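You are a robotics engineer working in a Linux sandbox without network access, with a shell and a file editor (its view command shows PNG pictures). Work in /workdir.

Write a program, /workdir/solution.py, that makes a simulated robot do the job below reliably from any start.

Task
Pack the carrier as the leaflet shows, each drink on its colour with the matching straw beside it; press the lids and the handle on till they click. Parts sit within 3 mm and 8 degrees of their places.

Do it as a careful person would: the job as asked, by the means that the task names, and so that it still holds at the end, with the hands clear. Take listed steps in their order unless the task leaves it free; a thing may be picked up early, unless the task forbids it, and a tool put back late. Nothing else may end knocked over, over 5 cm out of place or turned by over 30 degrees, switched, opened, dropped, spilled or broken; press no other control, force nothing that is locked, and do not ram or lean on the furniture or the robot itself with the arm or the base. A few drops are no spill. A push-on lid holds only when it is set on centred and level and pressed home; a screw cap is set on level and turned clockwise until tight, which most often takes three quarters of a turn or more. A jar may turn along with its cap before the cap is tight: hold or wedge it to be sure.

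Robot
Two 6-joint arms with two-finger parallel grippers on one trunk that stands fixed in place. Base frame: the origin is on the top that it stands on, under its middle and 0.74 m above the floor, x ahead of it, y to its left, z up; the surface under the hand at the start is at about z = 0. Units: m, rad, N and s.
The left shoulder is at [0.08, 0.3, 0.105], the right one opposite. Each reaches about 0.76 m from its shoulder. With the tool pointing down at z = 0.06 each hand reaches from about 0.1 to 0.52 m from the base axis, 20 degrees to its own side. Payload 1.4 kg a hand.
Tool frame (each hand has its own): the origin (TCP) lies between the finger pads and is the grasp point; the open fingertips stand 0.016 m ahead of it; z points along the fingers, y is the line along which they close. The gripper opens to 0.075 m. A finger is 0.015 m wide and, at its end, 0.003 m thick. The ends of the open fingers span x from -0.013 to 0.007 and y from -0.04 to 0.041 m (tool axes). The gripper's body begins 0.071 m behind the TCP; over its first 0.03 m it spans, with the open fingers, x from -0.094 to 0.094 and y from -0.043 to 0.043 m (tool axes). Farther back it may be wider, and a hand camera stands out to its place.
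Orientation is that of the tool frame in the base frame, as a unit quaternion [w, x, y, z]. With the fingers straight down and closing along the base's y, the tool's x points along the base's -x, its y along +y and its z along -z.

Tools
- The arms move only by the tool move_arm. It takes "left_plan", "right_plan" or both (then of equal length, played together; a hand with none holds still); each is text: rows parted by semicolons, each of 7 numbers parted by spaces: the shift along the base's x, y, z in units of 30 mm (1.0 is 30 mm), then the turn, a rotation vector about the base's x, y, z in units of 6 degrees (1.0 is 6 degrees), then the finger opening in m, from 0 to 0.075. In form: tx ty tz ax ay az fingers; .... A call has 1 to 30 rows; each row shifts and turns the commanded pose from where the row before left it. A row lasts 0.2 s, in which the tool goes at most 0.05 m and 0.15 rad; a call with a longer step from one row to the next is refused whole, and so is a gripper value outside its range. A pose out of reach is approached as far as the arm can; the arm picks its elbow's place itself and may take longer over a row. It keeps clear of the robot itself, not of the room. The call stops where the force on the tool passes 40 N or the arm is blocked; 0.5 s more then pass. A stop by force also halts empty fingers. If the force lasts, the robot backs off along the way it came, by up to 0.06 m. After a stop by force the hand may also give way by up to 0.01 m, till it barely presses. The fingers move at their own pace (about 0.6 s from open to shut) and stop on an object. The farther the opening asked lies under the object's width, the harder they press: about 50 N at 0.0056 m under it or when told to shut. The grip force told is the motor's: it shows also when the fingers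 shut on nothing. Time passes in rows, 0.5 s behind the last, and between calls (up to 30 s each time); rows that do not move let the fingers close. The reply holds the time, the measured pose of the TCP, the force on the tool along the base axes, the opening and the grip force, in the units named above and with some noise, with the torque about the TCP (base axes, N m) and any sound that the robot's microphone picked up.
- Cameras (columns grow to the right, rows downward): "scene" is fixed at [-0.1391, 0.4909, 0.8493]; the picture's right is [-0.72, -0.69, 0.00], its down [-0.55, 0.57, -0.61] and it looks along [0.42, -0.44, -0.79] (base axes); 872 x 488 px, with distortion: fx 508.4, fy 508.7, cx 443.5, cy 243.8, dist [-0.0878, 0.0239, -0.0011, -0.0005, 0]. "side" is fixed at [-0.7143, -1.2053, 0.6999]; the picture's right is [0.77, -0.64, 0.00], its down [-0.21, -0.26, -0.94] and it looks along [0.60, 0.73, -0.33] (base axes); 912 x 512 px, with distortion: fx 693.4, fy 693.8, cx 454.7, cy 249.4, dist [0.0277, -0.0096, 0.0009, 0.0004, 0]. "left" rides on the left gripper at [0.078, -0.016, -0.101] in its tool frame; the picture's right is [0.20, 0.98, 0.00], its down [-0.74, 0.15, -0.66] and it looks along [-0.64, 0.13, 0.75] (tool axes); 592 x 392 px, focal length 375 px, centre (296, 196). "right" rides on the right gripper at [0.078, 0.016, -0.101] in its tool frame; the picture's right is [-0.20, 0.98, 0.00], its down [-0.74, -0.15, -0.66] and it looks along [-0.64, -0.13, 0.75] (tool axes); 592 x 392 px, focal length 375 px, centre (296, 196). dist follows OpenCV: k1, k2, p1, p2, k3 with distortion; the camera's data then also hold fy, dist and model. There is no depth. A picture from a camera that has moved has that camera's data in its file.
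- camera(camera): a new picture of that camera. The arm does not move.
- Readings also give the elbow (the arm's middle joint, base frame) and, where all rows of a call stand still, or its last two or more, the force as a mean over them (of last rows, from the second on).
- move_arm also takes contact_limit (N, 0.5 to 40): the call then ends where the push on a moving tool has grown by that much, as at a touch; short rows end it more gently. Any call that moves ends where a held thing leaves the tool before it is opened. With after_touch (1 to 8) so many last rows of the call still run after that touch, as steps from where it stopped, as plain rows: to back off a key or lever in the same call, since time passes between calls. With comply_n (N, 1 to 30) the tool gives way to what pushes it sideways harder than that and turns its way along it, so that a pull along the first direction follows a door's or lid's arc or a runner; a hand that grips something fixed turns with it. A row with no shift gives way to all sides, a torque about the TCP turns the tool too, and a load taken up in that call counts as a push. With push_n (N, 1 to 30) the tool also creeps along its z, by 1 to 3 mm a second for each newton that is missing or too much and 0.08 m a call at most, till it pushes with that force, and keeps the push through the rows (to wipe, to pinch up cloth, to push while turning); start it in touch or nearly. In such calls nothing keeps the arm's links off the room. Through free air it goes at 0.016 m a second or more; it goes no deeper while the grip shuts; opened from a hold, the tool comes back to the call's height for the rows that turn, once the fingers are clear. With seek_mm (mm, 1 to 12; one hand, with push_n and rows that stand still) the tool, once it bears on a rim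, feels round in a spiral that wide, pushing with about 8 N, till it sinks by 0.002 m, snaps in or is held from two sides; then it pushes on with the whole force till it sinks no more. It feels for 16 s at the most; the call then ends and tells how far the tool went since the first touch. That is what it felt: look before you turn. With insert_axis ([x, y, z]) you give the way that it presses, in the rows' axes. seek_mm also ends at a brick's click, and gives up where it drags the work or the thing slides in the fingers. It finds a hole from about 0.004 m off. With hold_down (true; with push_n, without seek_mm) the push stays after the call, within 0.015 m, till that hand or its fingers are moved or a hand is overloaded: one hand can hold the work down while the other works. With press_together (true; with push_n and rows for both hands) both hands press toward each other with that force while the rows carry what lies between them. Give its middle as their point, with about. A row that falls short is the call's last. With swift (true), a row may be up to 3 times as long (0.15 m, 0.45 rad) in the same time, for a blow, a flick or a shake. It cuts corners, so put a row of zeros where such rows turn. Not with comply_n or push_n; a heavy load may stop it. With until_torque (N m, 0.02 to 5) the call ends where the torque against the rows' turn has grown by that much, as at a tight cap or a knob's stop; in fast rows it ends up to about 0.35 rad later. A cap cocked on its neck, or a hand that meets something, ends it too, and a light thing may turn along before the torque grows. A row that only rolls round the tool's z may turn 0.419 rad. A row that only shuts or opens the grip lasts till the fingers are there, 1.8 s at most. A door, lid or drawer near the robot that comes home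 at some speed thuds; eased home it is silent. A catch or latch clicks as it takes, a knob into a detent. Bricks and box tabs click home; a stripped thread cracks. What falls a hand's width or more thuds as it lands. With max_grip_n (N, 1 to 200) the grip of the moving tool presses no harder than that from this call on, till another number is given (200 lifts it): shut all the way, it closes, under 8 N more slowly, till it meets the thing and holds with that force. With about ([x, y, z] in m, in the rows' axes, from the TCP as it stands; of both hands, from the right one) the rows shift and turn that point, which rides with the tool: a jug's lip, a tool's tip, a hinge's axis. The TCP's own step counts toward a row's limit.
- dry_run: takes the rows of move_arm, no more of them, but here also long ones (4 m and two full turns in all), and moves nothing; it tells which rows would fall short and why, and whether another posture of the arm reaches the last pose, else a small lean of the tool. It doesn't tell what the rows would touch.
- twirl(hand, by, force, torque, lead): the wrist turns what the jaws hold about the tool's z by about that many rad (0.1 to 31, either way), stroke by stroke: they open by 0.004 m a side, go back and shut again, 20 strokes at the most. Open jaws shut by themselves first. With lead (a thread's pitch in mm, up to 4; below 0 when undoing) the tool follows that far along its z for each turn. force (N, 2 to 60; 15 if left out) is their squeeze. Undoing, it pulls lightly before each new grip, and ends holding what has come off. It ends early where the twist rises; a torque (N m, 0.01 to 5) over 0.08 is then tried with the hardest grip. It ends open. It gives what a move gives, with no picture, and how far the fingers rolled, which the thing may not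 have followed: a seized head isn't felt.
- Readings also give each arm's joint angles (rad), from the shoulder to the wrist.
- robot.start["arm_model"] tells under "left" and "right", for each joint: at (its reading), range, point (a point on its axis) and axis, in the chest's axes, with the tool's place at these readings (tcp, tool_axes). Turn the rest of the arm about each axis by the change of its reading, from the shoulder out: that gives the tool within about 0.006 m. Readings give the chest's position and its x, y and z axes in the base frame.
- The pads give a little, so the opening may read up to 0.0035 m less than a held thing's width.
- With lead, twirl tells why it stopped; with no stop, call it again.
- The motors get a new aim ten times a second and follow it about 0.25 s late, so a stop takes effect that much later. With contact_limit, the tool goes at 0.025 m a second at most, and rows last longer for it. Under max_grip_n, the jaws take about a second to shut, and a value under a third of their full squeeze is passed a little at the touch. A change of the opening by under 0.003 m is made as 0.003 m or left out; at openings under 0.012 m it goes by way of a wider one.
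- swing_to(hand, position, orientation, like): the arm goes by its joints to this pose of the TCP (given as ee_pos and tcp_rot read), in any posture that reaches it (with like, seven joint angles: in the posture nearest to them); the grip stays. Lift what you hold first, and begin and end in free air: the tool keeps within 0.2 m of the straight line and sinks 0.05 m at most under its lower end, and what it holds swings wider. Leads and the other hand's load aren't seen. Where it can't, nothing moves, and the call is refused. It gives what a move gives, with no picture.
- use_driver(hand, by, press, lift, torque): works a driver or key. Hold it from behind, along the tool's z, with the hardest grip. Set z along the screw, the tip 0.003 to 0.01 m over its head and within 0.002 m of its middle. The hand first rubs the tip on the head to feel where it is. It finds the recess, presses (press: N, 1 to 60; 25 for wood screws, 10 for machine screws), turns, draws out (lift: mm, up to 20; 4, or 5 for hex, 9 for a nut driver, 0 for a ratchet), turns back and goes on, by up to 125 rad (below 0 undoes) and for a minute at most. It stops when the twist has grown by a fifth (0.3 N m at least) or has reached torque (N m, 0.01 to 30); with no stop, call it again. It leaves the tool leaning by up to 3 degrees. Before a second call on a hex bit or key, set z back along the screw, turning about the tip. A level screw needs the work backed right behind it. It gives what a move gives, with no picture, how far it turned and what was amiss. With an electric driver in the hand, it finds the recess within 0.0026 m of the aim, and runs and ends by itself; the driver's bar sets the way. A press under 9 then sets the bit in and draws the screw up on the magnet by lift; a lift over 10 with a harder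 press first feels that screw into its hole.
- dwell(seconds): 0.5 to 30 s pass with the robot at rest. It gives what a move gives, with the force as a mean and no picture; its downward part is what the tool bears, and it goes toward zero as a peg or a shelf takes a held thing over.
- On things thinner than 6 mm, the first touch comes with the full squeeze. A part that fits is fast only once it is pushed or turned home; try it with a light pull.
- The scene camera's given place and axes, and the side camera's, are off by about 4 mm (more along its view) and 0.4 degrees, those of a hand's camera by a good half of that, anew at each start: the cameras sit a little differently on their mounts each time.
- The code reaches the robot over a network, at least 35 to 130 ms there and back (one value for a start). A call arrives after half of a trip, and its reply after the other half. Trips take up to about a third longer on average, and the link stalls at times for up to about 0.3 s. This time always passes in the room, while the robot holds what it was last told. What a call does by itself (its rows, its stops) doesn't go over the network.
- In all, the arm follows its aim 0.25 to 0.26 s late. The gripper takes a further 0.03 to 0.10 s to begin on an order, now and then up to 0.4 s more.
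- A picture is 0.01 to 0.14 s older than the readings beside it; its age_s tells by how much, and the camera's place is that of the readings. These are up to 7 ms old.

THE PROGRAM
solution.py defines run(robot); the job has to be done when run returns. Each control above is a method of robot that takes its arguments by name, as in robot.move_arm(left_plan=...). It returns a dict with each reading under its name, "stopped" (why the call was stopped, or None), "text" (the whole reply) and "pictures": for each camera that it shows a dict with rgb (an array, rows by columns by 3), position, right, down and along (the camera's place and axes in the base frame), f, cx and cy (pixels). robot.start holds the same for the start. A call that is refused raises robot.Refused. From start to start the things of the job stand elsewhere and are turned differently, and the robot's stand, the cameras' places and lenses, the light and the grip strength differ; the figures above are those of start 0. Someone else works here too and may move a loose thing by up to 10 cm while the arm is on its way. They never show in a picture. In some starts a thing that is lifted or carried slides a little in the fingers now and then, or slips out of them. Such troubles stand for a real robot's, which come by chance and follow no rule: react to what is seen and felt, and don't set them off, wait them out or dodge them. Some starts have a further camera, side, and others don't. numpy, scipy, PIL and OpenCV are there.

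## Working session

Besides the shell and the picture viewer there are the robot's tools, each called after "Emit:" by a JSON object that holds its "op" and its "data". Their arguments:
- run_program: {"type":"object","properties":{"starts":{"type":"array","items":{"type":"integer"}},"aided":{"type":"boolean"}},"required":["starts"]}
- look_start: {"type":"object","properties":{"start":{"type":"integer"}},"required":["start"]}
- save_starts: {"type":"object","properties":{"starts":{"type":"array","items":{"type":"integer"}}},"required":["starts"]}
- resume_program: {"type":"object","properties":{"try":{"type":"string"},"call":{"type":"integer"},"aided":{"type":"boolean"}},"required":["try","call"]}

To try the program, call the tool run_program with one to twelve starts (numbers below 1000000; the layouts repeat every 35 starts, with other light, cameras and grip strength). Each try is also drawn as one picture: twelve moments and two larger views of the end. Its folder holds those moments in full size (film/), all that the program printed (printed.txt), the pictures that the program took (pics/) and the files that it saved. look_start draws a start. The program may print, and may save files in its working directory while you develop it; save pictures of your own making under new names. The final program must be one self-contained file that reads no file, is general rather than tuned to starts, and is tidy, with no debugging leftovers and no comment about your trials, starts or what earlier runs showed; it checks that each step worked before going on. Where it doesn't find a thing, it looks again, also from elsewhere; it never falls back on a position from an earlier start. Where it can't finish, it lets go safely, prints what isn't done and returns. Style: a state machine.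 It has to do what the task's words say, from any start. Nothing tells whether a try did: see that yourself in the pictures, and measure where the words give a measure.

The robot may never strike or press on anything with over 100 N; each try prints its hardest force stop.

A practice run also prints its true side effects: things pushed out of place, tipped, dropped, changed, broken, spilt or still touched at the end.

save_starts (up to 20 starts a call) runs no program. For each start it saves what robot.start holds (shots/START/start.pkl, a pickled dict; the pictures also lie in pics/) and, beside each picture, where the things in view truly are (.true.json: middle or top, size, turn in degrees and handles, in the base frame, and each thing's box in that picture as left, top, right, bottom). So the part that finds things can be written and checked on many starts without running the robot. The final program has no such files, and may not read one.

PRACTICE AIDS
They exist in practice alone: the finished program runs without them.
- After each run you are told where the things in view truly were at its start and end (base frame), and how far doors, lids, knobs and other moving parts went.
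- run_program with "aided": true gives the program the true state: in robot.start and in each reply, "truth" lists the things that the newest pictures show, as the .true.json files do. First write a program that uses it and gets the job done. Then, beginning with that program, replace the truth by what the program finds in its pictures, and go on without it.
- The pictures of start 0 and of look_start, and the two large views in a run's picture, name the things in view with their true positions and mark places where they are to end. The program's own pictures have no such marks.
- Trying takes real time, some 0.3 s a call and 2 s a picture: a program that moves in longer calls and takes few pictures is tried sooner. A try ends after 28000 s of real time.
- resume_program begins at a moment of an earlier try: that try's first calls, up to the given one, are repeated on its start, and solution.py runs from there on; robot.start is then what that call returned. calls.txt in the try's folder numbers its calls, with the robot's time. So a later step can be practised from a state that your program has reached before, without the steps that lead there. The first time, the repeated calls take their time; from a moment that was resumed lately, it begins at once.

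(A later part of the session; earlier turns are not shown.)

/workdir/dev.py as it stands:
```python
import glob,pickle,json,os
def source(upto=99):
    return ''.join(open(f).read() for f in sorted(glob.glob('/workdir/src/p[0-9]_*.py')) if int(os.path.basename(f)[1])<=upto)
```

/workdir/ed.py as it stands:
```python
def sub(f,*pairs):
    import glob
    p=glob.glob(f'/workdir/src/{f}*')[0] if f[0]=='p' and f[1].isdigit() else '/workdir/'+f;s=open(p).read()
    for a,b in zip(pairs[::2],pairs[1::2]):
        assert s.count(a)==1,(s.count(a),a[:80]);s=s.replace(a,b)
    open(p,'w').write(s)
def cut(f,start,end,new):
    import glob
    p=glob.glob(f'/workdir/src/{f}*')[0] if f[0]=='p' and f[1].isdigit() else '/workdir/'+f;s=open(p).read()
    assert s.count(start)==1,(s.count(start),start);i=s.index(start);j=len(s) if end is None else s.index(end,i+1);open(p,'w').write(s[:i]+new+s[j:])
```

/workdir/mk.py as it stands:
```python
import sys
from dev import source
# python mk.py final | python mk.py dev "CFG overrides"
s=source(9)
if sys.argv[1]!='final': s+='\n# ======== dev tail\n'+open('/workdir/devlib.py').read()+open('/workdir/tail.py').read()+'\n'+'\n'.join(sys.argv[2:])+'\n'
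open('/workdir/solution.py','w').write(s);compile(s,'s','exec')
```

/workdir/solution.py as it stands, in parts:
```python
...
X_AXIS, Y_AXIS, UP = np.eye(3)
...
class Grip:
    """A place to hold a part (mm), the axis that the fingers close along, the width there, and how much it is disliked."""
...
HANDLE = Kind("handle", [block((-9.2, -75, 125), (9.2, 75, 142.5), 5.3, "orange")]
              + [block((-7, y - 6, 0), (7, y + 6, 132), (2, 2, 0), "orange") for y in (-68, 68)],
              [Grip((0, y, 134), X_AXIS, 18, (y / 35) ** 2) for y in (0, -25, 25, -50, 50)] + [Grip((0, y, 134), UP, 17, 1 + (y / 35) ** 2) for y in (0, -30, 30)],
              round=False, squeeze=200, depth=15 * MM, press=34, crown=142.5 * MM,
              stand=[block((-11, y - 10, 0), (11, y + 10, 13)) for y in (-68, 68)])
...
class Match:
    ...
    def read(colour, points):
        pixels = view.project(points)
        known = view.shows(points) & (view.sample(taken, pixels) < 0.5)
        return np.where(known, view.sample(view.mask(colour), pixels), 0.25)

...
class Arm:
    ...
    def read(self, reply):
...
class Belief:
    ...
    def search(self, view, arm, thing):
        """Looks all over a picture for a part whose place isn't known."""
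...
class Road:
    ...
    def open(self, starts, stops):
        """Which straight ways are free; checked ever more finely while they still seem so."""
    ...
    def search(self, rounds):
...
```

Emit:
{"op": "run_program", "data": {"starts": [163,164,165,166,169,171,172,174,186,187,195,199], "aided": true}}

```text
start 163: the program ran to its end; ended at 873 s after 542 calls; force stops 0; side effects: none; picture: runs/039_start163/film.png
truly, at the start (base frame, m): cup carrier middle [0.369, 0.212, 0.022], turned 102.0 degrees; jelly drink middle [0.223, 0.481, 0.046], turned -86.0 degrees; wide straw middle [0.47, -0.085, 0.078], turned -90.0 degrees; jelly drink middle [0.301, 0.601, 0.046], turned -86.0 degrees; wide straw middle [0.47, 0.005, 0.078], turned -90.0 degrees; jelly drink middle [0.308, 0.486, 0.046], turned -86.0 degrees; wide straw middle [0.47, -0.13, 0.078], turned -90.0 degrees; jelly drink middle [0.216, 0.595, 0.046], turned -86.0 degrees; wide straw middle [0.47, -0.04, 0.078], turned -90.0 degrees; tall ice pack middle [0.395, 0.607, 0.038], turned -86.0 degrees; syrup bottle middle [0.403, 0.493, 0.039], turned -86.0 degrees; drink lid middle [0.265, -0.007, 0.014], turned -90.0 degrees; drink lid middle [0.265, -0.095, 0.014], turned -90.0 degrees; drink lid middle [0.36, -0.007, 0.014], turned -90.0 degrees; drink lid middle [0.36, -0.095, 0.014], turned -90.0 degrees; carrier handle middle [0.38, -0.18, 0.074], turned -90.0 degrees
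truly, at the end (base frame, m): cup carrier middle [0.369, 0.212, 0.022], turned 102.0 degrees; jelly drink middle [0.338, 0.144, 0.05], turned -153.0 degrees; wide straw middle [0.326, 0.09, 0.082], turned -49.0 degrees; jelly drink middle [0.313, 0.262, 0.05], turned -135.0 degrees; wide straw middle [0.282, 0.307, 0.082], turned -113.0 degrees; jelly drink middle [0.422, 0.161, 0.05], turned -135.0 degrees; wide straw middle [0.457, 0.116, 0.082], turned -108.0 degrees; jelly drink middle [0.397, 0.281, 0.05], turned -119.0 degrees; wide straw middle [0.411, 0.334, 0.082], turned -63.0 degrees; tall ice pack middle [0.369, 0.211, 0.042], turned -78.0 degrees; syrup bottle middle [0.348, 0.317, 0.043], turned 90.0 degrees; drink lid middle [0.397, 0.281, 0.097], turned -4.0 degrees; drink lid middle [0.313, 0.262, 0.097], turned 30.0 degrees; drink lid middle [0.422, 0.161, 0.097], turned -79.0 degrees; drink lid middle [0.338, 0.144, 0.097], turned -107.0 degrees; carrier handle middle [0.369, 0.212, 0.078], turned -78.0 degrees
lid of the green drink: the fingers closed to 57 mm
handle: set down, to be taken up another way
done 15 calls 542 looks 148

start 164: the program ran to its end; ended at 848 s after 533 calls; force stops 0; side effects: none; picture: runs/039_start164/film.png
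truly, at the start (base frame, m): cup carrier middle [0.33, 0.185, 0.022], turned -10.0 degrees; jelly drink middle [0.208, 0.484, 0.046], turned -96.0 degrees; wide straw middle [0.47, -0.085, 0.078], turned -90.0 degrees; jelly drink middle [0.304, 0.59, 0.046], turned -96.0 degrees; wide straw middle [0.47, 0.005, 0.078], turned -90.0 degrees; jelly drink middle [0.293, 0.475, 0.046], turned -96.0 degrees; wide straw middle [0.47, -0.13, 0.078], turned -90.0 degrees; jelly drink middle [0.22, 0.598, 0.046], turned -96.0 degrees; wide straw middle [0.47, -0.04, 0.078], turned -90.0 degrees; tall ice pack middle [0.399, 0.58, 0.038], turned -96.0 degrees; syrup bottle middle [0.387, 0.466, 0.039], turned -96.0 degrees; drink lid middle [0.265, -0.007, 0.014], turned -90.0 degrees; drink lid middle [0.265, -0.095, 0.014], turned -90.0 degrees; drink lid middle [0.36, -0.007, 0.014], turned -90.0 degrees; drink lid middle [0.36, -0.095, 0.014], turned -90.0 degrees; carrier handle middle [0.38, -0.18, 0.074], turned -90.0 degrees
truly, at the end (base frame, m): cup carrier middle [0.33, 0.185, 0.022], turned -10.0 degrees; jelly drink middle [0.277, 0.238, 0.05], turned -136.0 degrees; wide straw middle [0.232, 0.269, 0.082], turned -26.0 degrees; jelly drink middle [0.396, 0.216, 0.05], turned -151.0 degrees; wide straw middle [0.451, 0.23, 0.082], turned -41.0 degrees; jelly drink middle [0.262, 0.152, 0.05], turned -166.0 degrees; wide straw middle [0.209, 0.139, 0.082], turned -40.0 degrees; jelly drink middle [0.381, 0.131, 0.05], turned 180.0 degrees; wide straw middle [0.428, 0.1, 0.082], turned -55.0 degrees; tall ice pack middle [0.329, 0.185, 0.042], turned 170.0 degrees; syrup bottle middle [0.434, 0.167, 0.043], turned -135.0 degrees; drink lid middle [0.381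, 0.131, 0.097], turned -40.0 degrees; drink lid middle [0.277, 0.238, 0.097], turned -56.0 degrees; drink lid middle [0.396, 0.216, 0.097], turned -71.0 degrees; drink lid middle [0.262, 0.152, 0.097], turned -130.0 degrees; carrier handle middle [0.33, 0.185, 0.078], turned -10.0 degrees
handle: set down, to be taken up another way
done 15 calls 533 looks 145

start 165: the program ran to its end; ended at 864 s after 499 calls; force stops 0; side effects: none; picture: runs/039_start165/film.png
truly, at the start (base frame, m): cup carrier middle [0.315, 0.067, 0.022], turned 16.0 degrees; jelly drink middle [0.262, 0.302, 0.046], turned -89.0 degrees; wide straw middle [0.47, -0.285, 0.078], turned -90.0 degrees; jelly drink middle [0.345, 0.419, 0.046], turned -89.0 degrees; wide straw middle [0.47, -0.195, 0.078], turned -90.0 degrees; jelly drink middle [0.347, 0.304, 0.046], turned -89.0 degrees; wide straw middle [0.47, -0.33, 0.078], turned -90.0 degrees; jelly drink middle [0.26, 0.417, 0.046], turned -89.0 degrees; wide straw middle [0.47, -0.24, 0.078], turned -90.0 degrees; tall ice pack middle [0.44, 0.421, 0.038], turned -89.0 degrees; syrup bottle middle [0.442, 0.306, 0.039], turned -89.0 degrees; drink lid middle [0.265, -0.207, 0.014], turned -90.0 degrees; drink lid middle [0.265, -0.295, 0.014], turned -90.0 degrees; drink lid middle [0.36, -0.207, 0.014], turned -90.0 degrees; drink lid middle [0.36, -0.295, 0.014], turned -90.0 degrees; carrier handle middle [0.38, -0.38, 0.074], turned -90.0 degrees
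truly, at the end (base frame, m): cup carrier middle [0.315, 0.067, 0.022], turned 16.0 degrees; jelly drink middle [0.244, 0.092, 0.05], turned -132.0 degrees; wide straw middle [0.189, 0.099, 0.082], turned -13.0 degrees; jelly drink middle [0.36, 0.126, 0.05], turned -148.0 degrees; wide straw middle [0.403, 0.162, 0.082], turned -59.0 degrees; jelly drink middle [0.267, 0.01, 0.05], turned -148.0 degrees; wide straw middle [0.226, -0.027, 0.082], turned -29.0 degrees; jelly drink middle [0.384, 0.043, 0.05], turned -162.0 degrees; wide straw middle [0.44, 0.035, 0.082], turned -44.0 degrees; tall ice pack middle [0.315, 0.066, 0.042], turned -164.0 degrees; syrup bottle middle [0.417, 0.096, 0.043], turned -73.0 degrees; drink lid middle [0.36, 0.126, 0.097], turned -41.0 degrees; drink lid middle [0.267, 0.01, 0.097], turned -89.0 degrees; drink lid middle [0.384, 0.043, 0.097], turned -31.0 degrees; drink lid middle [0.244, 0.092, 0.097], turned -28.0 degrees; carrier handle middle [0.315, 0.067, 0.078], turned 16.0 degrees
done 15 calls 499 looks 143

start 166: the program ran to its end; ended at 831 s after 523 calls; force stops 0; side effects: none; picture: runs/039_start166/film.png
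truly, at the start (base frame, m): cup carrier middle [0.343, 0.023, 0.022], turned 94.0 degrees; jelly drink middle [0.266, 0.273, 0.046], turned -86.0 degrees; wide straw middle [0.47, -0.285, 0.078], turned -90.0 degrees; jelly drink middle [0.343, 0.393, 0.046], turned -86.0 degrees; wide straw middle [0.47, -0.195, 0.078], turned -90.0 degrees; jelly drink middle [0.35, 0.278, 0.046], turned -86.0 degrees; wide straw middle [0.469, -0.33, 0.078], turned -90.0 degrees; jelly drink middle [0.258, 0.387, 0.046], turned -86.0 degrees; wide straw middle [0.47, -0.24, 0.078], turned -90.0 degrees; tall ice pack middle [0.438, 0.399, 0.038], turned -86.0 degrees; syrup bottle middle [0.445, 0.284, 0.039], turned -86.0 degrees; drink lid middle [0.265, -0.207, 0.014], turned -90.0 degrees; drink lid middle [0.265, -0.295, 0.014], turned -90.0 degrees; drink lid middle [0.36, -0.207, 0.014], turned -90.0 degrees; drink lid middle [0.36, -0.295, 0.014], turned -90.0 degrees; carrier handle middle [0.38, -0.38, 0.074], turned -90.0 degrees
truly, at the end (base frame, m): cup carrier middle [0.343, 0.023, 0.022], turned 94.0 degrees; jelly drink middle [0.304, -0.039, 0.05], turned -127.0 degrees; wide straw middle [0.285, -0.093, 0.082], turned -26.0 degrees; jelly drink middle [0.296, 0.083, 0.05], turned -126.0 degrees; wide straw middle [0.27, 0.129, 0.082], turned -26.0 degrees; jelly drink middle [0.389, -0.033, 0.05], turned -128.0 degrees; wide straw middle [0.417, -0.083, 0.082], turned -56.0 degrees; jelly drink middle [0.381, 0.088, 0.05], turned -143.0 degrees; wide straw middle [0.401, 0.139, 0.082], turned -40.0 degrees; tall ice pack middle [0.344, 0.023, 0.042], turned -86.0 degrees; syrup bottle middle [0.336, 0.13, 0.043], turned 112.0 degrees; drink lid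 middle [0.381, 0.088, 0.097], turned -25.0 degrees; drink lid middle [0.304, -0.039, 0.097], turned -102.0 degrees; drink lid middle [0.389, -0.033, 0.097], turned -87.0 degrees; drink lid middle [0.296, 0.083, 0.097], turned -12.0 degrees; carrier handle middle [0.343, 0.023, 0.078], turned -86.0 degrees
done 15 calls 523 looks 143

start 169: the program ran to its end; ended at 892 s after 552 calls; force stops 0; side effects: none; picture: runs/039_start169/film.png
truly, at the start (base frame, m): cup carrier middle [0.33, 0.047, 0.022], turned 39.0 degrees; jelly drink middle [0.244, 0.294, 0.046], turned -88.0 degrees; wide straw middle [0.47, -0.285, 0.078], turned -90.0 degrees; jelly drink middle [0.325, 0.412, 0.046], turned -88.0 degrees; wide straw middle [0.47, -0.195, 0.078], turned -90.0 degrees; jelly drink middle [0.329, 0.297, 0.046], turned -88.0 degrees; wide straw middle [0.47, -0.33, 0.078], turned -90.0 degrees; jelly drink middle [0.24, 0.409, 0.046], turned -88.0 degrees; wide straw middle [0.47, -0.241, 0.078], turned -90.0 degrees; tall ice pack middle [0.42, 0.416, 0.038], turned -88.0 degrees; syrup bottle middle [0.424, 0.301, 0.039], turned -88.0 degrees; drink lid middle [0.265, -0.207, 0.014], turned -90.0 degrees; drink lid middle [0.265, -0.295, 0.014], turned -90.0 degrees; drink lid middle [0.36, -0.207, 0.014], turned -90.0 degrees; drink lid middle [0.36, -0.295, 0.014], turned -90.0 degrees; carrier handle middle [0.38, -0.38, 0.074], turned -90.0 degrees
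truly, at the end (base frame, m): cup carrier middle [0.33, 0.047, 0.022], turned 39.0 degrees; jelly drink middle [0.255, 0.044, 0.05], turned -153.0 degrees; wide straw middle [0.202, 0.029, 0.082], turned -66.0 degrees; jelly drink middle [0.349, 0.119, 0.05], turned -153.0 degrees; wide straw middle [0.375, 0.169, 0.082], turned -51.0 degrees; jelly drink middle [0.309, -0.023, 0.05], turned -139.0 degrees; wide straw middle [0.286, -0.074, 0.082], turned -51.0 degrees; jelly drink middle [0.403, 0.053, 0.05], turned -153.0 degrees; wide straw middle [0.458, 0.066, 0.082], turned -51.0 degrees; tall ice pack middle [0.329, 0.048, 0.042], turned -141.0 degrees; syrup bottle middle [0.414, 0.114, 0.043], turned -109.0 degrees; drink lid middle [0.349, 0.119, 0.097], turned -66.0 degrees; drink lid middle [0.309, -0.023, 0.097], turned -97.0 degrees; drink lid middle [0.403, 0.053, 0.097], turned -66.0 degrees; drink lid middle [0.255, 0.044, 0.097], turned -22.0 degrees; carrier handle middle [0.33, 0.047, 0.078], turned -141.0 degrees
handle: set down, to be taken up another way
handle: set down, to be taken up another way
done 15 calls 552 looks 155

start 171: the program ran to its end; ended at 933 s after 570 calls; force stops 0; side effects: none; picture: runs/039_start171/film.png
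truly, at the start (base frame, m): cup carrier middle [0.325, 0.198, 0.022], turned 178.0 degrees; jelly drink middle [0.2, 0.507, 0.046], turned -100.0 degrees; wide straw middle [0.47, -0.085, 0.078], turned -90.0 degrees; jelly drink middle [0.303, 0.606, 0.046], turned -100.0 degrees; wide straw middle [0.47, 0.005, 0.078], turned -90.0 degrees; jelly drink middle [0.283, 0.493, 0.046], turned -100.0 degrees; wide straw middle [0.47, -0.13, 0.078], turned -90.0 degrees; jelly drink middle [0.219, 0.621, 0.046], turned -100.0 degrees; wide straw middle [0.47, -0.04, 0.078], turned -90.0 degrees; tall ice pack middle [0.396, 0.59, 0.038], turned -100.0 degrees; syrup bottle middle [0.377, 0.477, 0.039], turned -100.0 degrees; drink lid middle [0.265, -0.007, 0.014], turned -90.0 degrees; drink lid middle [0.265, -0.095, 0.014], turned -90.0 degrees; drink lid middle [0.36, -0.007, 0.014], turned -90.0 degrees; drink lid middle [0.36, -0.095, 0.014], turned -90.0 degrees; carrier handle middle [0.38, -0.18, 0.074], turned -90.0 degrees
truly, at the end (base frame, m): cup carrier middle [0.325, 0.198, 0.022], turned 178.0 degrees; jelly drink middle [0.383, 0.153, 0.05], turned -178.0 degrees; wide straw middle [0.434, 0.127, 0.082], turned -62.0 degrees; jelly drink middle [0.262, 0.158, 0.05], turned -177.0 degrees; wide straw middle [0.212, 0.136, 0.082], turned -94.0 degrees; jelly drink middle [0.386, 0.238, 0.05], turned -162.0 degrees; wide straw middle [0.439, 0.259, 0.082], turned -92.0 degrees; jelly drink middle [0.266, 0.243, 0.05], turned 168.0 degrees; wide straw middle [0.217, 0.268, 0.082], turned -62.0 degrees; tall ice pack middle [0.324, 0.198, 0.042], turned 178.0 degrees; syrup bottle middle [0.219, 0.202, 0.043], turned -27.0 degrees; drink lid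 middle [0.383, 0.153, 0.097], turned -46.0 degrees; drink lid middle [0.266, 0.243, 0.097], turned -47.0 degrees; drink lid middle [0.386, 0.238, 0.097], turned -19.0 degrees; drink lid middle [0.262, 0.158, 0.097], turned -108.0 degrees; carrier handle middle [0.325, 0.198, 0.078], turned -2.0 degrees
handle: set down, to be taken up another way
done 15 calls 570 looks 160

start 172: the program ran to its end; ended at 837 s after 519 calls; force stops 0; side effects: none; picture: runs/039_start172/film.png
truly, at the start (base frame, m): cup carrier middle [0.318, 0.233, 0.022], turned -7.0 degrees; jelly drink middle [0.214, 0.467, 0.046], turned -77.0 degrees; wide straw middle [0.47, -0.085, 0.078], turned -90.0 degrees; jelly drink middle [0.272, 0.597, 0.046], turned -77.0 degrees; wide straw middle [0.47, 0.005, 0.078], turned -90.0 degrees; jelly drink middle [0.297, 0.485, 0.046], turned -77.0 degrees; wide straw middle [0.47, -0.13, 0.078], turned -90.0 degrees; jelly drink middle [0.189, 0.579, 0.046], turned -77.0 degrees; wide straw middle [0.47, -0.04, 0.078], turned -90.0 degrees; tall ice pack middle [0.365, 0.618, 0.038], turned -77.0 degrees; syrup bottle middle [0.39, 0.506, 0.039], turned -77.0 degrees; drink lid middle [0.265, -0.007, 0.014], turned -90.0 degrees; drink lid middle [0.265, -0.095, 0.014], turned -90.0 degrees; drink lid middle [0.36, -0.007, 0.014], turned -90.0 degrees; drink lid middle [0.36, -0.095, 0.014], turned -90.0 degrees; carrier handle middle [0.38, -0.18, 0.074], turned -90.0 degrees
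truly, at the end (base frame, m): cup carrier middle [0.318, 0.233, 0.022], turned -7.0 degrees; jelly drink middle [0.262, 0.283, 0.05], turned -130.0 degrees; wide straw middle [0.216, 0.313, 0.082], turned 7.0 degrees; jelly drink middle [0.383, 0.268, 0.05], turned -145.0 degrees; wide straw middle [0.437, 0.284, 0.082], turned -38.0 degrees; jelly drink middle [0.251, 0.198, 0.05], turned -130.0 degrees; wide straw middle [0.199, 0.182, 0.082], turned -83.0 degrees; jelly drink middle [0.372, 0.182, 0.05], turned -161.0 degrees; wide straw middle [0.42, 0.154, 0.082], turned -53.0 degrees; tall ice pack middle [0.317, 0.233, 0.042], turned 173.0 degrees; syrup bottle middle [0.424, 0.219, 0.043], turned 155.0 degrees; drink lid middle [0.372, 0.182, 0.097], turned -53.0 degrees; drink lid middle [0.262, 0.283, 0.097], turned -7.0 degrees; drink lid middle [0.383, 0.268, 0.097], turned -22.0 degrees; drink lid middle [0.251, 0.198, 0.097], turned -114.0 degrees; carrier handle middle [0.318, 0.233, 0.078], turned -7.0 degrees
handle: set down, to be taken up another way
done 15 calls 519 looks 154

start 174: the program ran to its end; ended at 938 s after 551 calls; force stops 0; side effects: none; picture: runs/039_start174/film.png
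truly, at the start (base frame, m): cup carrier middle [0.319, 0.194, 0.022], turned 175.0 degrees; jelly drink middle [0.203, 0.52, 0.046], turned -109.0 degrees; wide straw middle [0.47, -0.085, 0.078], turned -90.0 degrees; jelly drink middle [0.321, 0.601, 0.046], turned -109.0 degrees; wide straw middle [0.47, 0.005, 0.078], turned -90.0 degrees; jelly drink middle [0.284, 0.492, 0.046], turned -109.0 degrees; wide straw middle [0.47, -0.13, 0.078], turned -90.0 degrees; jelly drink middle [0.241, 0.629, 0.046], turned -109.0 degrees; wide straw middle [0.47, -0.04, 0.078], turned -90.0 degrees; tall ice pack middle [0.411, 0.57, 0.038], turned -109.0 degrees; syrup bottle middle [0.374, 0.461, 0.039], turned -109.0 degrees; drink lid middle [0.265, -0.007, 0.014], turned -90.0 degrees; drink lid middle [0.265, -0.095, 0.014], turned -90.0 degrees; drink lid middle [0.36, -0.007, 0.014], turned -90.0 degrees; drink lid middle [0.36, -0.095, 0.014], turned -90.0 degrees; carrier handle middle [0.38, -0.18, 0.074], turned -90.0 degrees
truly, at the end (base frame, m): cup carrier middle [0.319, 0.194, 0.022], turned 175.0 degrees; jelly drink middle [0.375, 0.145, 0.05], turned 171.0 degrees; wide straw middle [0.424, 0.118, 0.082], turned -50.0 degrees; jelly drink middle [0.253, 0.157, 0.05], turned 171.0 degrees; wide straw middle [0.203, 0.137, 0.082], turned -95.0 degrees; jelly drink middle [0.382, 0.231, 0.05], turned -143.0 degrees; wide straw middle [0.435, 0.25, 0.082], turned -94.0 degrees; jelly drink middle [0.261, 0.241, 0.05], turned 156.0 degrees; wide straw middle [0.214, 0.27, 0.082], turned -65.0 degrees; tall ice pack middle [0.318, 0.194, 0.042], turned 175.0 degrees; syrup bottle middle [0.213, 0.204, 0.043], turned 141.0 degrees; drink lid middle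 [0.375, 0.145, 0.097], turned -95.0 degrees; drink lid middle [0.261, 0.241, 0.097], turned -54.0 degrees; drink lid middle [0.382, 0.231, 0.097], turned -52.0 degrees; drink lid middle [0.253, 0.157, 0.097], turned -140.0 degrees; carrier handle middle [0.319, 0.194, 0.078], turned -5.0 degrees
lid of the blue drink: the part isn't where it was
handle: set down, to be taken up another way
done 15 calls 551 looks 153

start 186: the program ran to its end; ended at 1013 s after 616 calls; force stops 0; side effects: none; picture: runs/039_start186/film.png
truly, at the start (base frame, m): cup carrier middle [0.321, 0.181, 0.022], turned 167.0 degrees; jelly drink middle [0.202, 0.495, 0.046], turned -100.0 degrees; wide straw middle [0.47, -0.085, 0.078], turned -90.0 degrees; jelly drink middle [0.305, 0.594, 0.046], turned -100.0 degrees; wide straw middle [0.47, 0.005, 0.078], turned -90.0 degrees; jelly drink middle [0.286, 0.481, 0.046], turned -100.0 degrees; wide straw middle [0.47, -0.13, 0.078], turned -90.0 degrees; jelly drink middle [0.221, 0.609, 0.046], turned -100.0 degrees; wide straw middle [0.47, -0.04, 0.078], turned -90.0 degrees; tall ice pack middle [0.399, 0.578, 0.038], turned -100.0 degrees; syrup bottle middle [0.379, 0.465, 0.039], turned -100.0 degrees; drink lid middle [0.265, -0.007, 0.014], turned -90.0 degrees; drink lid middle [0.265, -0.095, 0.014], turned -90.0 degrees; drink lid middle [0.36, -0.007, 0.014], turned -90.0 degrees; drink lid middle [0.36, -0.095, 0.014], turned -90.0 degrees; carrier handle middle [0.38, -0.18, 0.074], turned -90.0 degrees
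truly, at the end (base frame, m): cup carrier middle [0.321, 0.181, 0.022], turned 167.0 degrees; jelly drink middle [0.37, 0.126, 0.05], turned 171.0 degrees; wide straw middle [0.415, 0.092, 0.082], turned -58.0 degrees; jelly drink middle [0.251, 0.152, 0.05], turned 171.0 degrees; wide straw middle [0.199, 0.14, 0.082], turned -44.0 degrees; jelly drink middle [0.389, 0.21, 0.05], turned -158.0 degrees; wide straw middle [0.444, 0.221, 0.082], turned -73.0 degrees; jelly drink middle [0.27, 0.236, 0.05], turned 172.0 degrees; wide straw middle [0.227, 0.269, 0.082], turned -58.0 degrees; tall ice pack middle [0.321, 0.181, 0.042], turned 167.0 degrees; syrup bottle middle [0.216, 0.204, 0.043], turned 172.0 degrees; drink lid middle [0.37, 0.126, 0.097], turned -12.0 degrees; drink lid middle [0.27, 0.236, 0.097], turned -12.0 degrees; drink lid middle [0.389, 0.21, 0.097], turned -28.0 degrees; drink lid middle [0.251, 0.152, 0.097], turned -29.0 degrees; carrier handle middle [0.321, 0.181, 0.078], turned -12.0 degrees
handle: set down, to be taken up another way
done 15 calls 616 looks 160

start 187: the program ran to its end; ended at 867 s after 532 calls; force stops 0; side effects: none; picture: runs/039_start187/film.png
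truly, at the start (base frame, m): cup carrier middle [0.325, 0.199, 0.022], turned -176.0 degrees; jelly drink middle [0.245, 0.436, 0.046], turned -72.0 degrees; wide straw middle [0.47, -0.085, 0.078], turned -90.0 degrees; jelly drink middle [0.29, 0.572, 0.046], turned -72.0 degrees; wide straw middle [0.47, 0.005, 0.078], turned -90.0 degrees; jelly drink middle [0.326, 0.463, 0.046], turned -72.0 degrees; wide straw middle [0.47, -0.13, 0.078], turned -90.0 degrees; jelly drink middle [0.209, 0.545, 0.046], turned -72.0 degrees; wide straw middle [0.47, -0.04, 0.078], turned -90.0 degrees; tall ice pack middle [0.38, 0.602, 0.038], turned -72.0 degrees; syrup bottle middle [0.416, 0.492, 0.039], turned -72.0 degrees; drink lid middle [0.265, -0.007, 0.014], turned -90.0 degrees; drink lid middle [0.265, -0.095, 0.014], turned -90.0 degrees; drink lid middle [0.36, -0.007, 0.014], turned -90.0 degrees; drink lid middle [0.36, -0.095, 0.014], turned -90.0 degrees; carrier handle middle [0.38, -0.18, 0.074], turned -90.0 degrees
truly, at the end (base frame, m): cup carrier middle [0.326, 0.199, 0.022], turned -176.0 degrees; jelly drink middle [0.388, 0.161, 0.05], turned -127.0 degrees; wide straw middle [0.441, 0.141, 0.082], turned -41.0 degrees; jelly drink middle [0.267, 0.153, 0.05], turned -156.0 degrees; wide straw middle [0.219, 0.125, 0.082], turned -71.0 degrees; jelly drink middle [0.382, 0.247, 0.05], turned -112.0 degrees; wide straw middle [0.431, 0.272, 0.082], turned -116.0 degrees; jelly drink middle [0.26, 0.238, 0.05], turned -142.0 degrees; wide straw middle [0.21, 0.257, 0.082], turned -41.0 degrees; tall ice pack middle [0.325, 0.2, 0.042], turned -176.0 degrees; syrup bottle middle [0.219, 0.192, 0.043], turned -157.0 degrees; drink lid middle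 [0.382, 0.247, 0.097], turned -56.0 degrees; drink lid middle [0.267, 0.153, 0.097], turned -53.0 degrees; drink lid middle [0.388, 0.161, 0.097], turned -85.0 degrees; drink lid middle [0.26, 0.238, 0.097], turned -100.0 degrees; carrier handle middle [0.326, 0.199, 0.078], turned 4.0 degrees
handle: set down, to be taken up another way
done 15 calls 532 looks 153

start 195: the program ran to its end; ended at 804 s after 497 calls; force stops 0; side effects: none; picture: runs/039_start195/film.png
truly, at the start (base frame, m): cup carrier middle [0.333, 0.191, 0.022], turned -6.0 degrees; jelly drink middle [0.186, 0.482, 0.046], turned -97.0 degrees; wide straw middle [0.47, -0.085, 0.078], turned -90.0 degrees; jelly drink middle [0.284, 0.586, 0.046], turned -97.0 degrees; wide straw middle [0.47, 0.005, 0.078], turned -90.0 degrees; jelly drink middle [0.27, 0.471, 0.046], turned -97.0 degrees; wide straw middle [0.47, -0.13, 0.078], turned -90.0 degrees; jelly drink middle [0.2, 0.596, 0.046], turned -97.0 degrees; wide straw middle [0.47, -0.04, 0.078], turned -90.0 degrees; tall ice pack middle [0.379, 0.574, 0.038], turned -97.0 degrees; syrup bottle middle [0.365, 0.46, 0.039], turned -97.0 degrees; drink lid middle [0.265, -0.007, 0.014], turned -90.0 degrees; drink lid middle [0.265, -0.095, 0.014], turned -90.0 degrees; drink lid middle [0.36, -0.007, 0.014], turned -90.0 degrees; drink lid middle [0.36, -0.095, 0.014], turned -90.0 degrees; carrier handle middle [0.38, -0.18, 0.074], turned -90.0 degrees
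truly, at the end (base frame, m): cup carrier middle [0.333, 0.191, 0.022], turned -6.0 degrees; jelly drink middle [0.276, 0.24, 0.05], turned -148.0 degrees; wide straw middle [0.23, 0.267, 0.082], turned -35.0 degrees; jelly drink middle [0.397, 0.228, 0.05], turned -148.0 degrees; wide straw middle [0.451, 0.246, 0.082], turned -36.0 degrees; jelly drink middle [0.268, 0.155, 0.05], turned -179.0 degrees; wide straw middle [0.216, 0.136, 0.082], turned -50.0 degrees; jelly drink middle [0.389, 0.142, 0.05], turned -178.0 degrees; wide straw middle [0.437, 0.114, 0.082], turned -51.0 degrees; tall ice pack middle [0.333, 0.191, 0.042], turned 174.0 degrees; syrup bottle middle [0.439, 0.18, 0.043], turned -133.0 degrees; drink lid middle [0.389, 0.142, 0.097], turned -82.0 degrees; drink lid middle [0.276, 0.24, 0.097], turned -37.0 degrees; drink lid middle [0.397, 0.228, 0.097], turned -66.0 degrees; drink lid middle [0.268, 0.155, 0.097], turned -95.0 degrees; carrier handle middle [0.333, 0.191, 0.078], turned -6.0 degrees
handle: set down, to be taken up another way
done 15 calls 497 looks 144

start 199: the program ran to its end; ended at 978 s after 575 calls; force stops 0; side effects: none; picture: runs/039_start199/film.png
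truly, at the start (base frame, m): cup carrier middle [0.33, 0.185, 0.022], turned -10.0 degrees; jelly drink middle [0.208, 0.484, 0.046], turned -96.0 degrees; wide straw middle [0.47, -0.085, 0.078], turned -90.0 degrees; jelly drink middle [0.304, 0.59, 0.046], turned -96.0 degrees; wide straw middle [0.47, 0.005, 0.078], turned -90.0 degrees; jelly drink middle [0.293, 0.475, 0.046], turned -96.0 degrees; wide straw middle [0.47, -0.13, 0.078], turned -90.0 degrees; jelly drink middle [0.22, 0.598, 0.046], turned -96.0 degrees; wide straw middle [0.47, -0.04, 0.078], turned -90.0 degrees; tall ice pack middle [0.399, 0.58, 0.038], turned -96.0 degrees; syrup bottle middle [0.387, 0.466, 0.039], turned -96.0 degrees; drink lid middle [0.265, -0.007, 0.014], turned -90.0 degrees; drink lid middle [0.265, -0.095, 0.014], turned -90.0 degrees; drink lid middle [0.36, -0.007, 0.014], turned -90.0 degrees; drink lid middle [0.36, -0.095, 0.014], turned -90.0 degrees; carrier handle middle [0.38, -0.18, 0.074], turned -90.0 degrees
truly, at the end (base frame, m): cup carrier middle [0.33, 0.185, 0.022], turned -10.0 degrees; jelly drink middle [0.276, 0.238, 0.05], turned -135.0 degrees; wide straw middle [0.232, 0.268, 0.082], turned -26.0 degrees; jelly drink middle [0.397, 0.215, 0.05], turned -150.0 degrees; wide straw middle [0.451, 0.23, 0.082], turned -40.0 degrees; jelly drink middle [0.261, 0.154, 0.05], turned -165.0 degrees; wide straw middle [0.21, 0.138, 0.082], turned -40.0 degrees; jelly drink middle [0.381, 0.132, 0.05], turned 164.0 degrees; wide straw middle [0.428, 0.1, 0.082], turned -56.0 degrees; tall ice pack middle [0.329, 0.184, 0.042], turned 170.0 degrees; syrup bottle middle [0.435, 0.167, 0.043], turned -180.0 degrees; drink lid middle [0.381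, 0.132, 0.097], turned -70.0 degrees; drink lid middle [0.276, 0.238, 0.097], turned -55.0 degrees; drink lid middle [0.397, 0.215, 0.097], turned -85.0 degrees; drink lid middle [0.261, 0.154, 0.097], turned -26.0 degrees; carrier handle middle [0.33, 0.185, 0.078], turned -10.0 degrees
handle: set down, to be taken up another way
done 15 calls 575 looks 158
```

```bash
cd /workdir && for d in runs/039_*; do echo -n "${d:14} straw misses: $(grep -c '^WITHDRAW.*straw' $d/log.txt) other: $(grep '^WITHDRAW' $d/log.txt | grep -vc straw) show: $(grep -c '^SHOW' $d/log.txt); "; echo; done; grep -B22 -A3 "closed to 57" runs/039_start163/log.txt | grep "^[A-Z]\|  look\|settle\|SHIFT" | cut -c1-230; echo; grep "^WITHDRAW" runs/039_start186/log.txt runs/039_start199/log.txt runs/039_start171/log.txt | cut -c14-130
```

```text
163 straw misses: 0 other: 1 show: 0; 
164 straw misses: 0 other: 1 show: 0; 
165 straw misses: 1 other: 1 show: 0; 
166 straw misses: 1 other: 0 show: 0; 
169 straw misses: 1 other: 0 show: 0; 
171 straw misses: 2 other: 0 show: 0; 
172 straw misses: 1 other: 0 show: 0; 
174 straw misses: 1 other: 0 show: 0; 
186 straw misses: 4 other: 1 show: 0; 
187 straw misses: 0 other: 3 show: 0; 
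195 straw misses: 0 other: 0 show: 0; 
199 straw misses: 1 other: 2 show: 0; 
  look 65 left 0.5s part lid 3 seen 1 true [338. 144.  97.] tilt 0 yaw -107.0 err-vs-host [-0.1 -0.  -0.4] | off [0.1 0.1 0. ] tilt 0.1 doubt [0.4 0.5 0.3] missing [] unknown 0
SURVEY call 225 t 330 lid of the pink drink left lean 22 grip (0, 0, 28)  op 51.7
CHOOSE call 225 t 330 lid of the pink drink left lean 22 grip (0, 0, 28)  op 51.7
APPROACH call 225 t 330 lid of the green drink left lean 15 grip (0, 0, 28)  op 51.7
  look 66 left 0.3s part lid 4 seen 1 true [265. -95.  14.] tilt 0 yaw -90.0 err-vs-host [-1.6  0.4 -0.6] missing [] unknown 0
  look 67 left 0.2s part lid 4 seen 1 true [265. -95.  14.] tilt 0 yaw -90.0 err-vs-host [-1.6  0.4 -0.7] missing [] unknown 0
GRASP call 231 t 339 lid of the green drink left lean 15 grip (0, 0, 28)  op 58.9
  look 68 left 0.2s part lid 4 seen 1 true [265. -95.  14.] tilt 0 yaw -90.0 err-vs-host [-1.7  0.4 -0.7] missing [] unknown 0
  settle 7 steps [ 0.3 -2.9  2.5] [-0.7 -0.1 -0.6] -> [ 0.7 -0.9  1.3] [-0.3 -0.3  0.3] 1.0
SETBACK the fingers closed to 57 mm
RECOVER call 240 t 346 lid of the green drink left lean 15 grip (0, 0, 28)  op 57.4
SURVEY call 243 t 350 lid of the green drink left lean 15 grip (0, 0, 28)  op 67.3

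t186/log.txt:WITHDRAW call 267 t 411 lid of the green drink right lean 22 grip (0, 0, 28)  op 39.7
t186/log.txt:WITHDRAW call 419 t 666 pink straw right lean 38 grip (0, 0, 135)  op 10.9
t186/log.txt:WITHDRAW call 438 t 693 pink straw right lean 38 grip (0, 0, 135)  op 10.9
t186/log.txt:WITHDRAW call 451 t 715 pink straw right lean 38 grip (0, 0, 135)  op 10.9
t186/log.txt:WITHDRAW call 500 t 812 blue straw right lean 45 grip (0, 0, 115)  op 10.9
t199/log.txt:WITHDRAW call 260 t 417 lid of the yellow drink right lean 22 grip (0, 0, 28)  op 39.8
t199/log.txt:WITHDRAW call 288 t 468 lid of the yellow drink right lean 22 grip (0, 0, 28)  op 39.8
t199/log.txt:WITHDRAW call 431 t 701 blue straw left lean 38 grip (0, 0, 115)  op 11.0
t171/log.txt:WITHDRAW call 433 t 697 blue straw right lean 45 grip (0, 0, 115)  op 10.9
t171/log.txt:WITHDRAW call 452 t 734 blue straw right lean 45 grip (0, 0, 115)  op 10.9
```

```bash
cd /workdir && python mk.py final && awk 'length>160 {print NR": "$0}' solution.py; python - <<'E'
import ast,re,collections
s=open('/workdir/solution.py').read();t=ast.parse(s)
words=collections.Counter(re.findall(r'[A-Za-z_]\w*',s))
names={n.name for n in ast.walk(t) if isinstance(n,(ast.FunctionDef,ast.ClassDef))}|{n.id for n in ast.walk(t) if isinstance(n,ast.Name) and isinstance(n.ctx,ast.Store)}|{n.attr for n in ast.walk(t) if isinstance(n,ast.Attribute) and isinstance(n.ctx,ast.Store)}
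print('used once:',[n for n in names if words[n]<2 and not n.startswith('on_')])
print([l.strip() for l in s.splitlines() if re.search(r'#.*\b(run|runs|trial|trials|tried|start \d|earlier|debug)\b',l)])
print([l.strip() for l in s.splitlines() if 'print(' in l])
E
grep -n "def viewpoints" -A16 solution.py
```

```text
316:               [Grip((0, y, 134), X_AXIS, 18, (y / 35) ** 2) for y in (0, -25, 25, -50, 50)] + [Grip((0, y, 134), UP, 17, 1 + (y / 35) ** 2) for y in (0, -30, 30)],
used once: []
[]
['print(f"not done: {task.name}")', 'print(f"{self.task.name if self.task else \'looking round\'}: {why}")']
1277:    def viewpoints(self, targets, weights, distances, shuns=None, squint=0.0):
1278-        """Postures from which the camera sees much of the weighted target points, best first.
1279-        With `squint` it may look past them by that angle, which leaves more to choose from in a tight place."""
1280-        count, weights = 60000 if squint else 12000, weights / weights.sum()
1281-        aims = targets[RANDOM.choice(len(targets), count, p=weights)]
1282-        height, bearing = RANDOM.uniform(20 * DEG, 88 * DEG, count), RANDOM.uniform(0, 2 * np.pi, count)
1283-        along = -np.c_[np.cos(height) * np.cos(bearing), np.cos(height) * np.sin(bearing), np.sin(height)]
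1284-        right = unit(np.cross(along, RANDOM.normal(size=(count, 3))))
1285-        cameras = frame(right, np.cross(along, right), along, aims - along * RANDOM.uniform(*distances, (count, 1)))
1286-        cameras = cameras @ about(X_AXIS, -12 * DEG) @ about(Y_AXIS, RANDOM.uniform(-squint, squint, count))
1287-        q = self.joints(cameras @ inverse(self.arm.mount))
1288-        usable = np.nonzero((self.play(q) > 0.1) & (np.abs(q[:, 4]) < 1.0) & (np.abs(q[:, 0]) < 1.7))[0]
1289-        usable = usable[self.height(q[usable]) > self.floor + 0.02][:count // 20]
1290-        if not len(usable):
1291-            return []
1292-        usable = usable[self.clearance(q[usable]) > 0.024]
1293-        q, cameras = q[usable], cameras[usable]
```

```bash
cd /workdir && python - <<'E'
from ed import sub
sub('p2','''for y in (0, -25, 25, -50, 50)] + [Grip((0, y, 134), UP''','''for y in (0, -25, 25, -50, 50)]
              + [Grip((0, y, 134), UP''')
E
python mk.py final && cp solution.py final_v5.py && cp -r src src_bak15 && awk 'length>160' solution.py | wc -l && python -c "import solution; print(len(solution.HANDLE.grips), solution.run)"
```

```text
0
8 <function run at 0x7f3c0bcdf060>
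```

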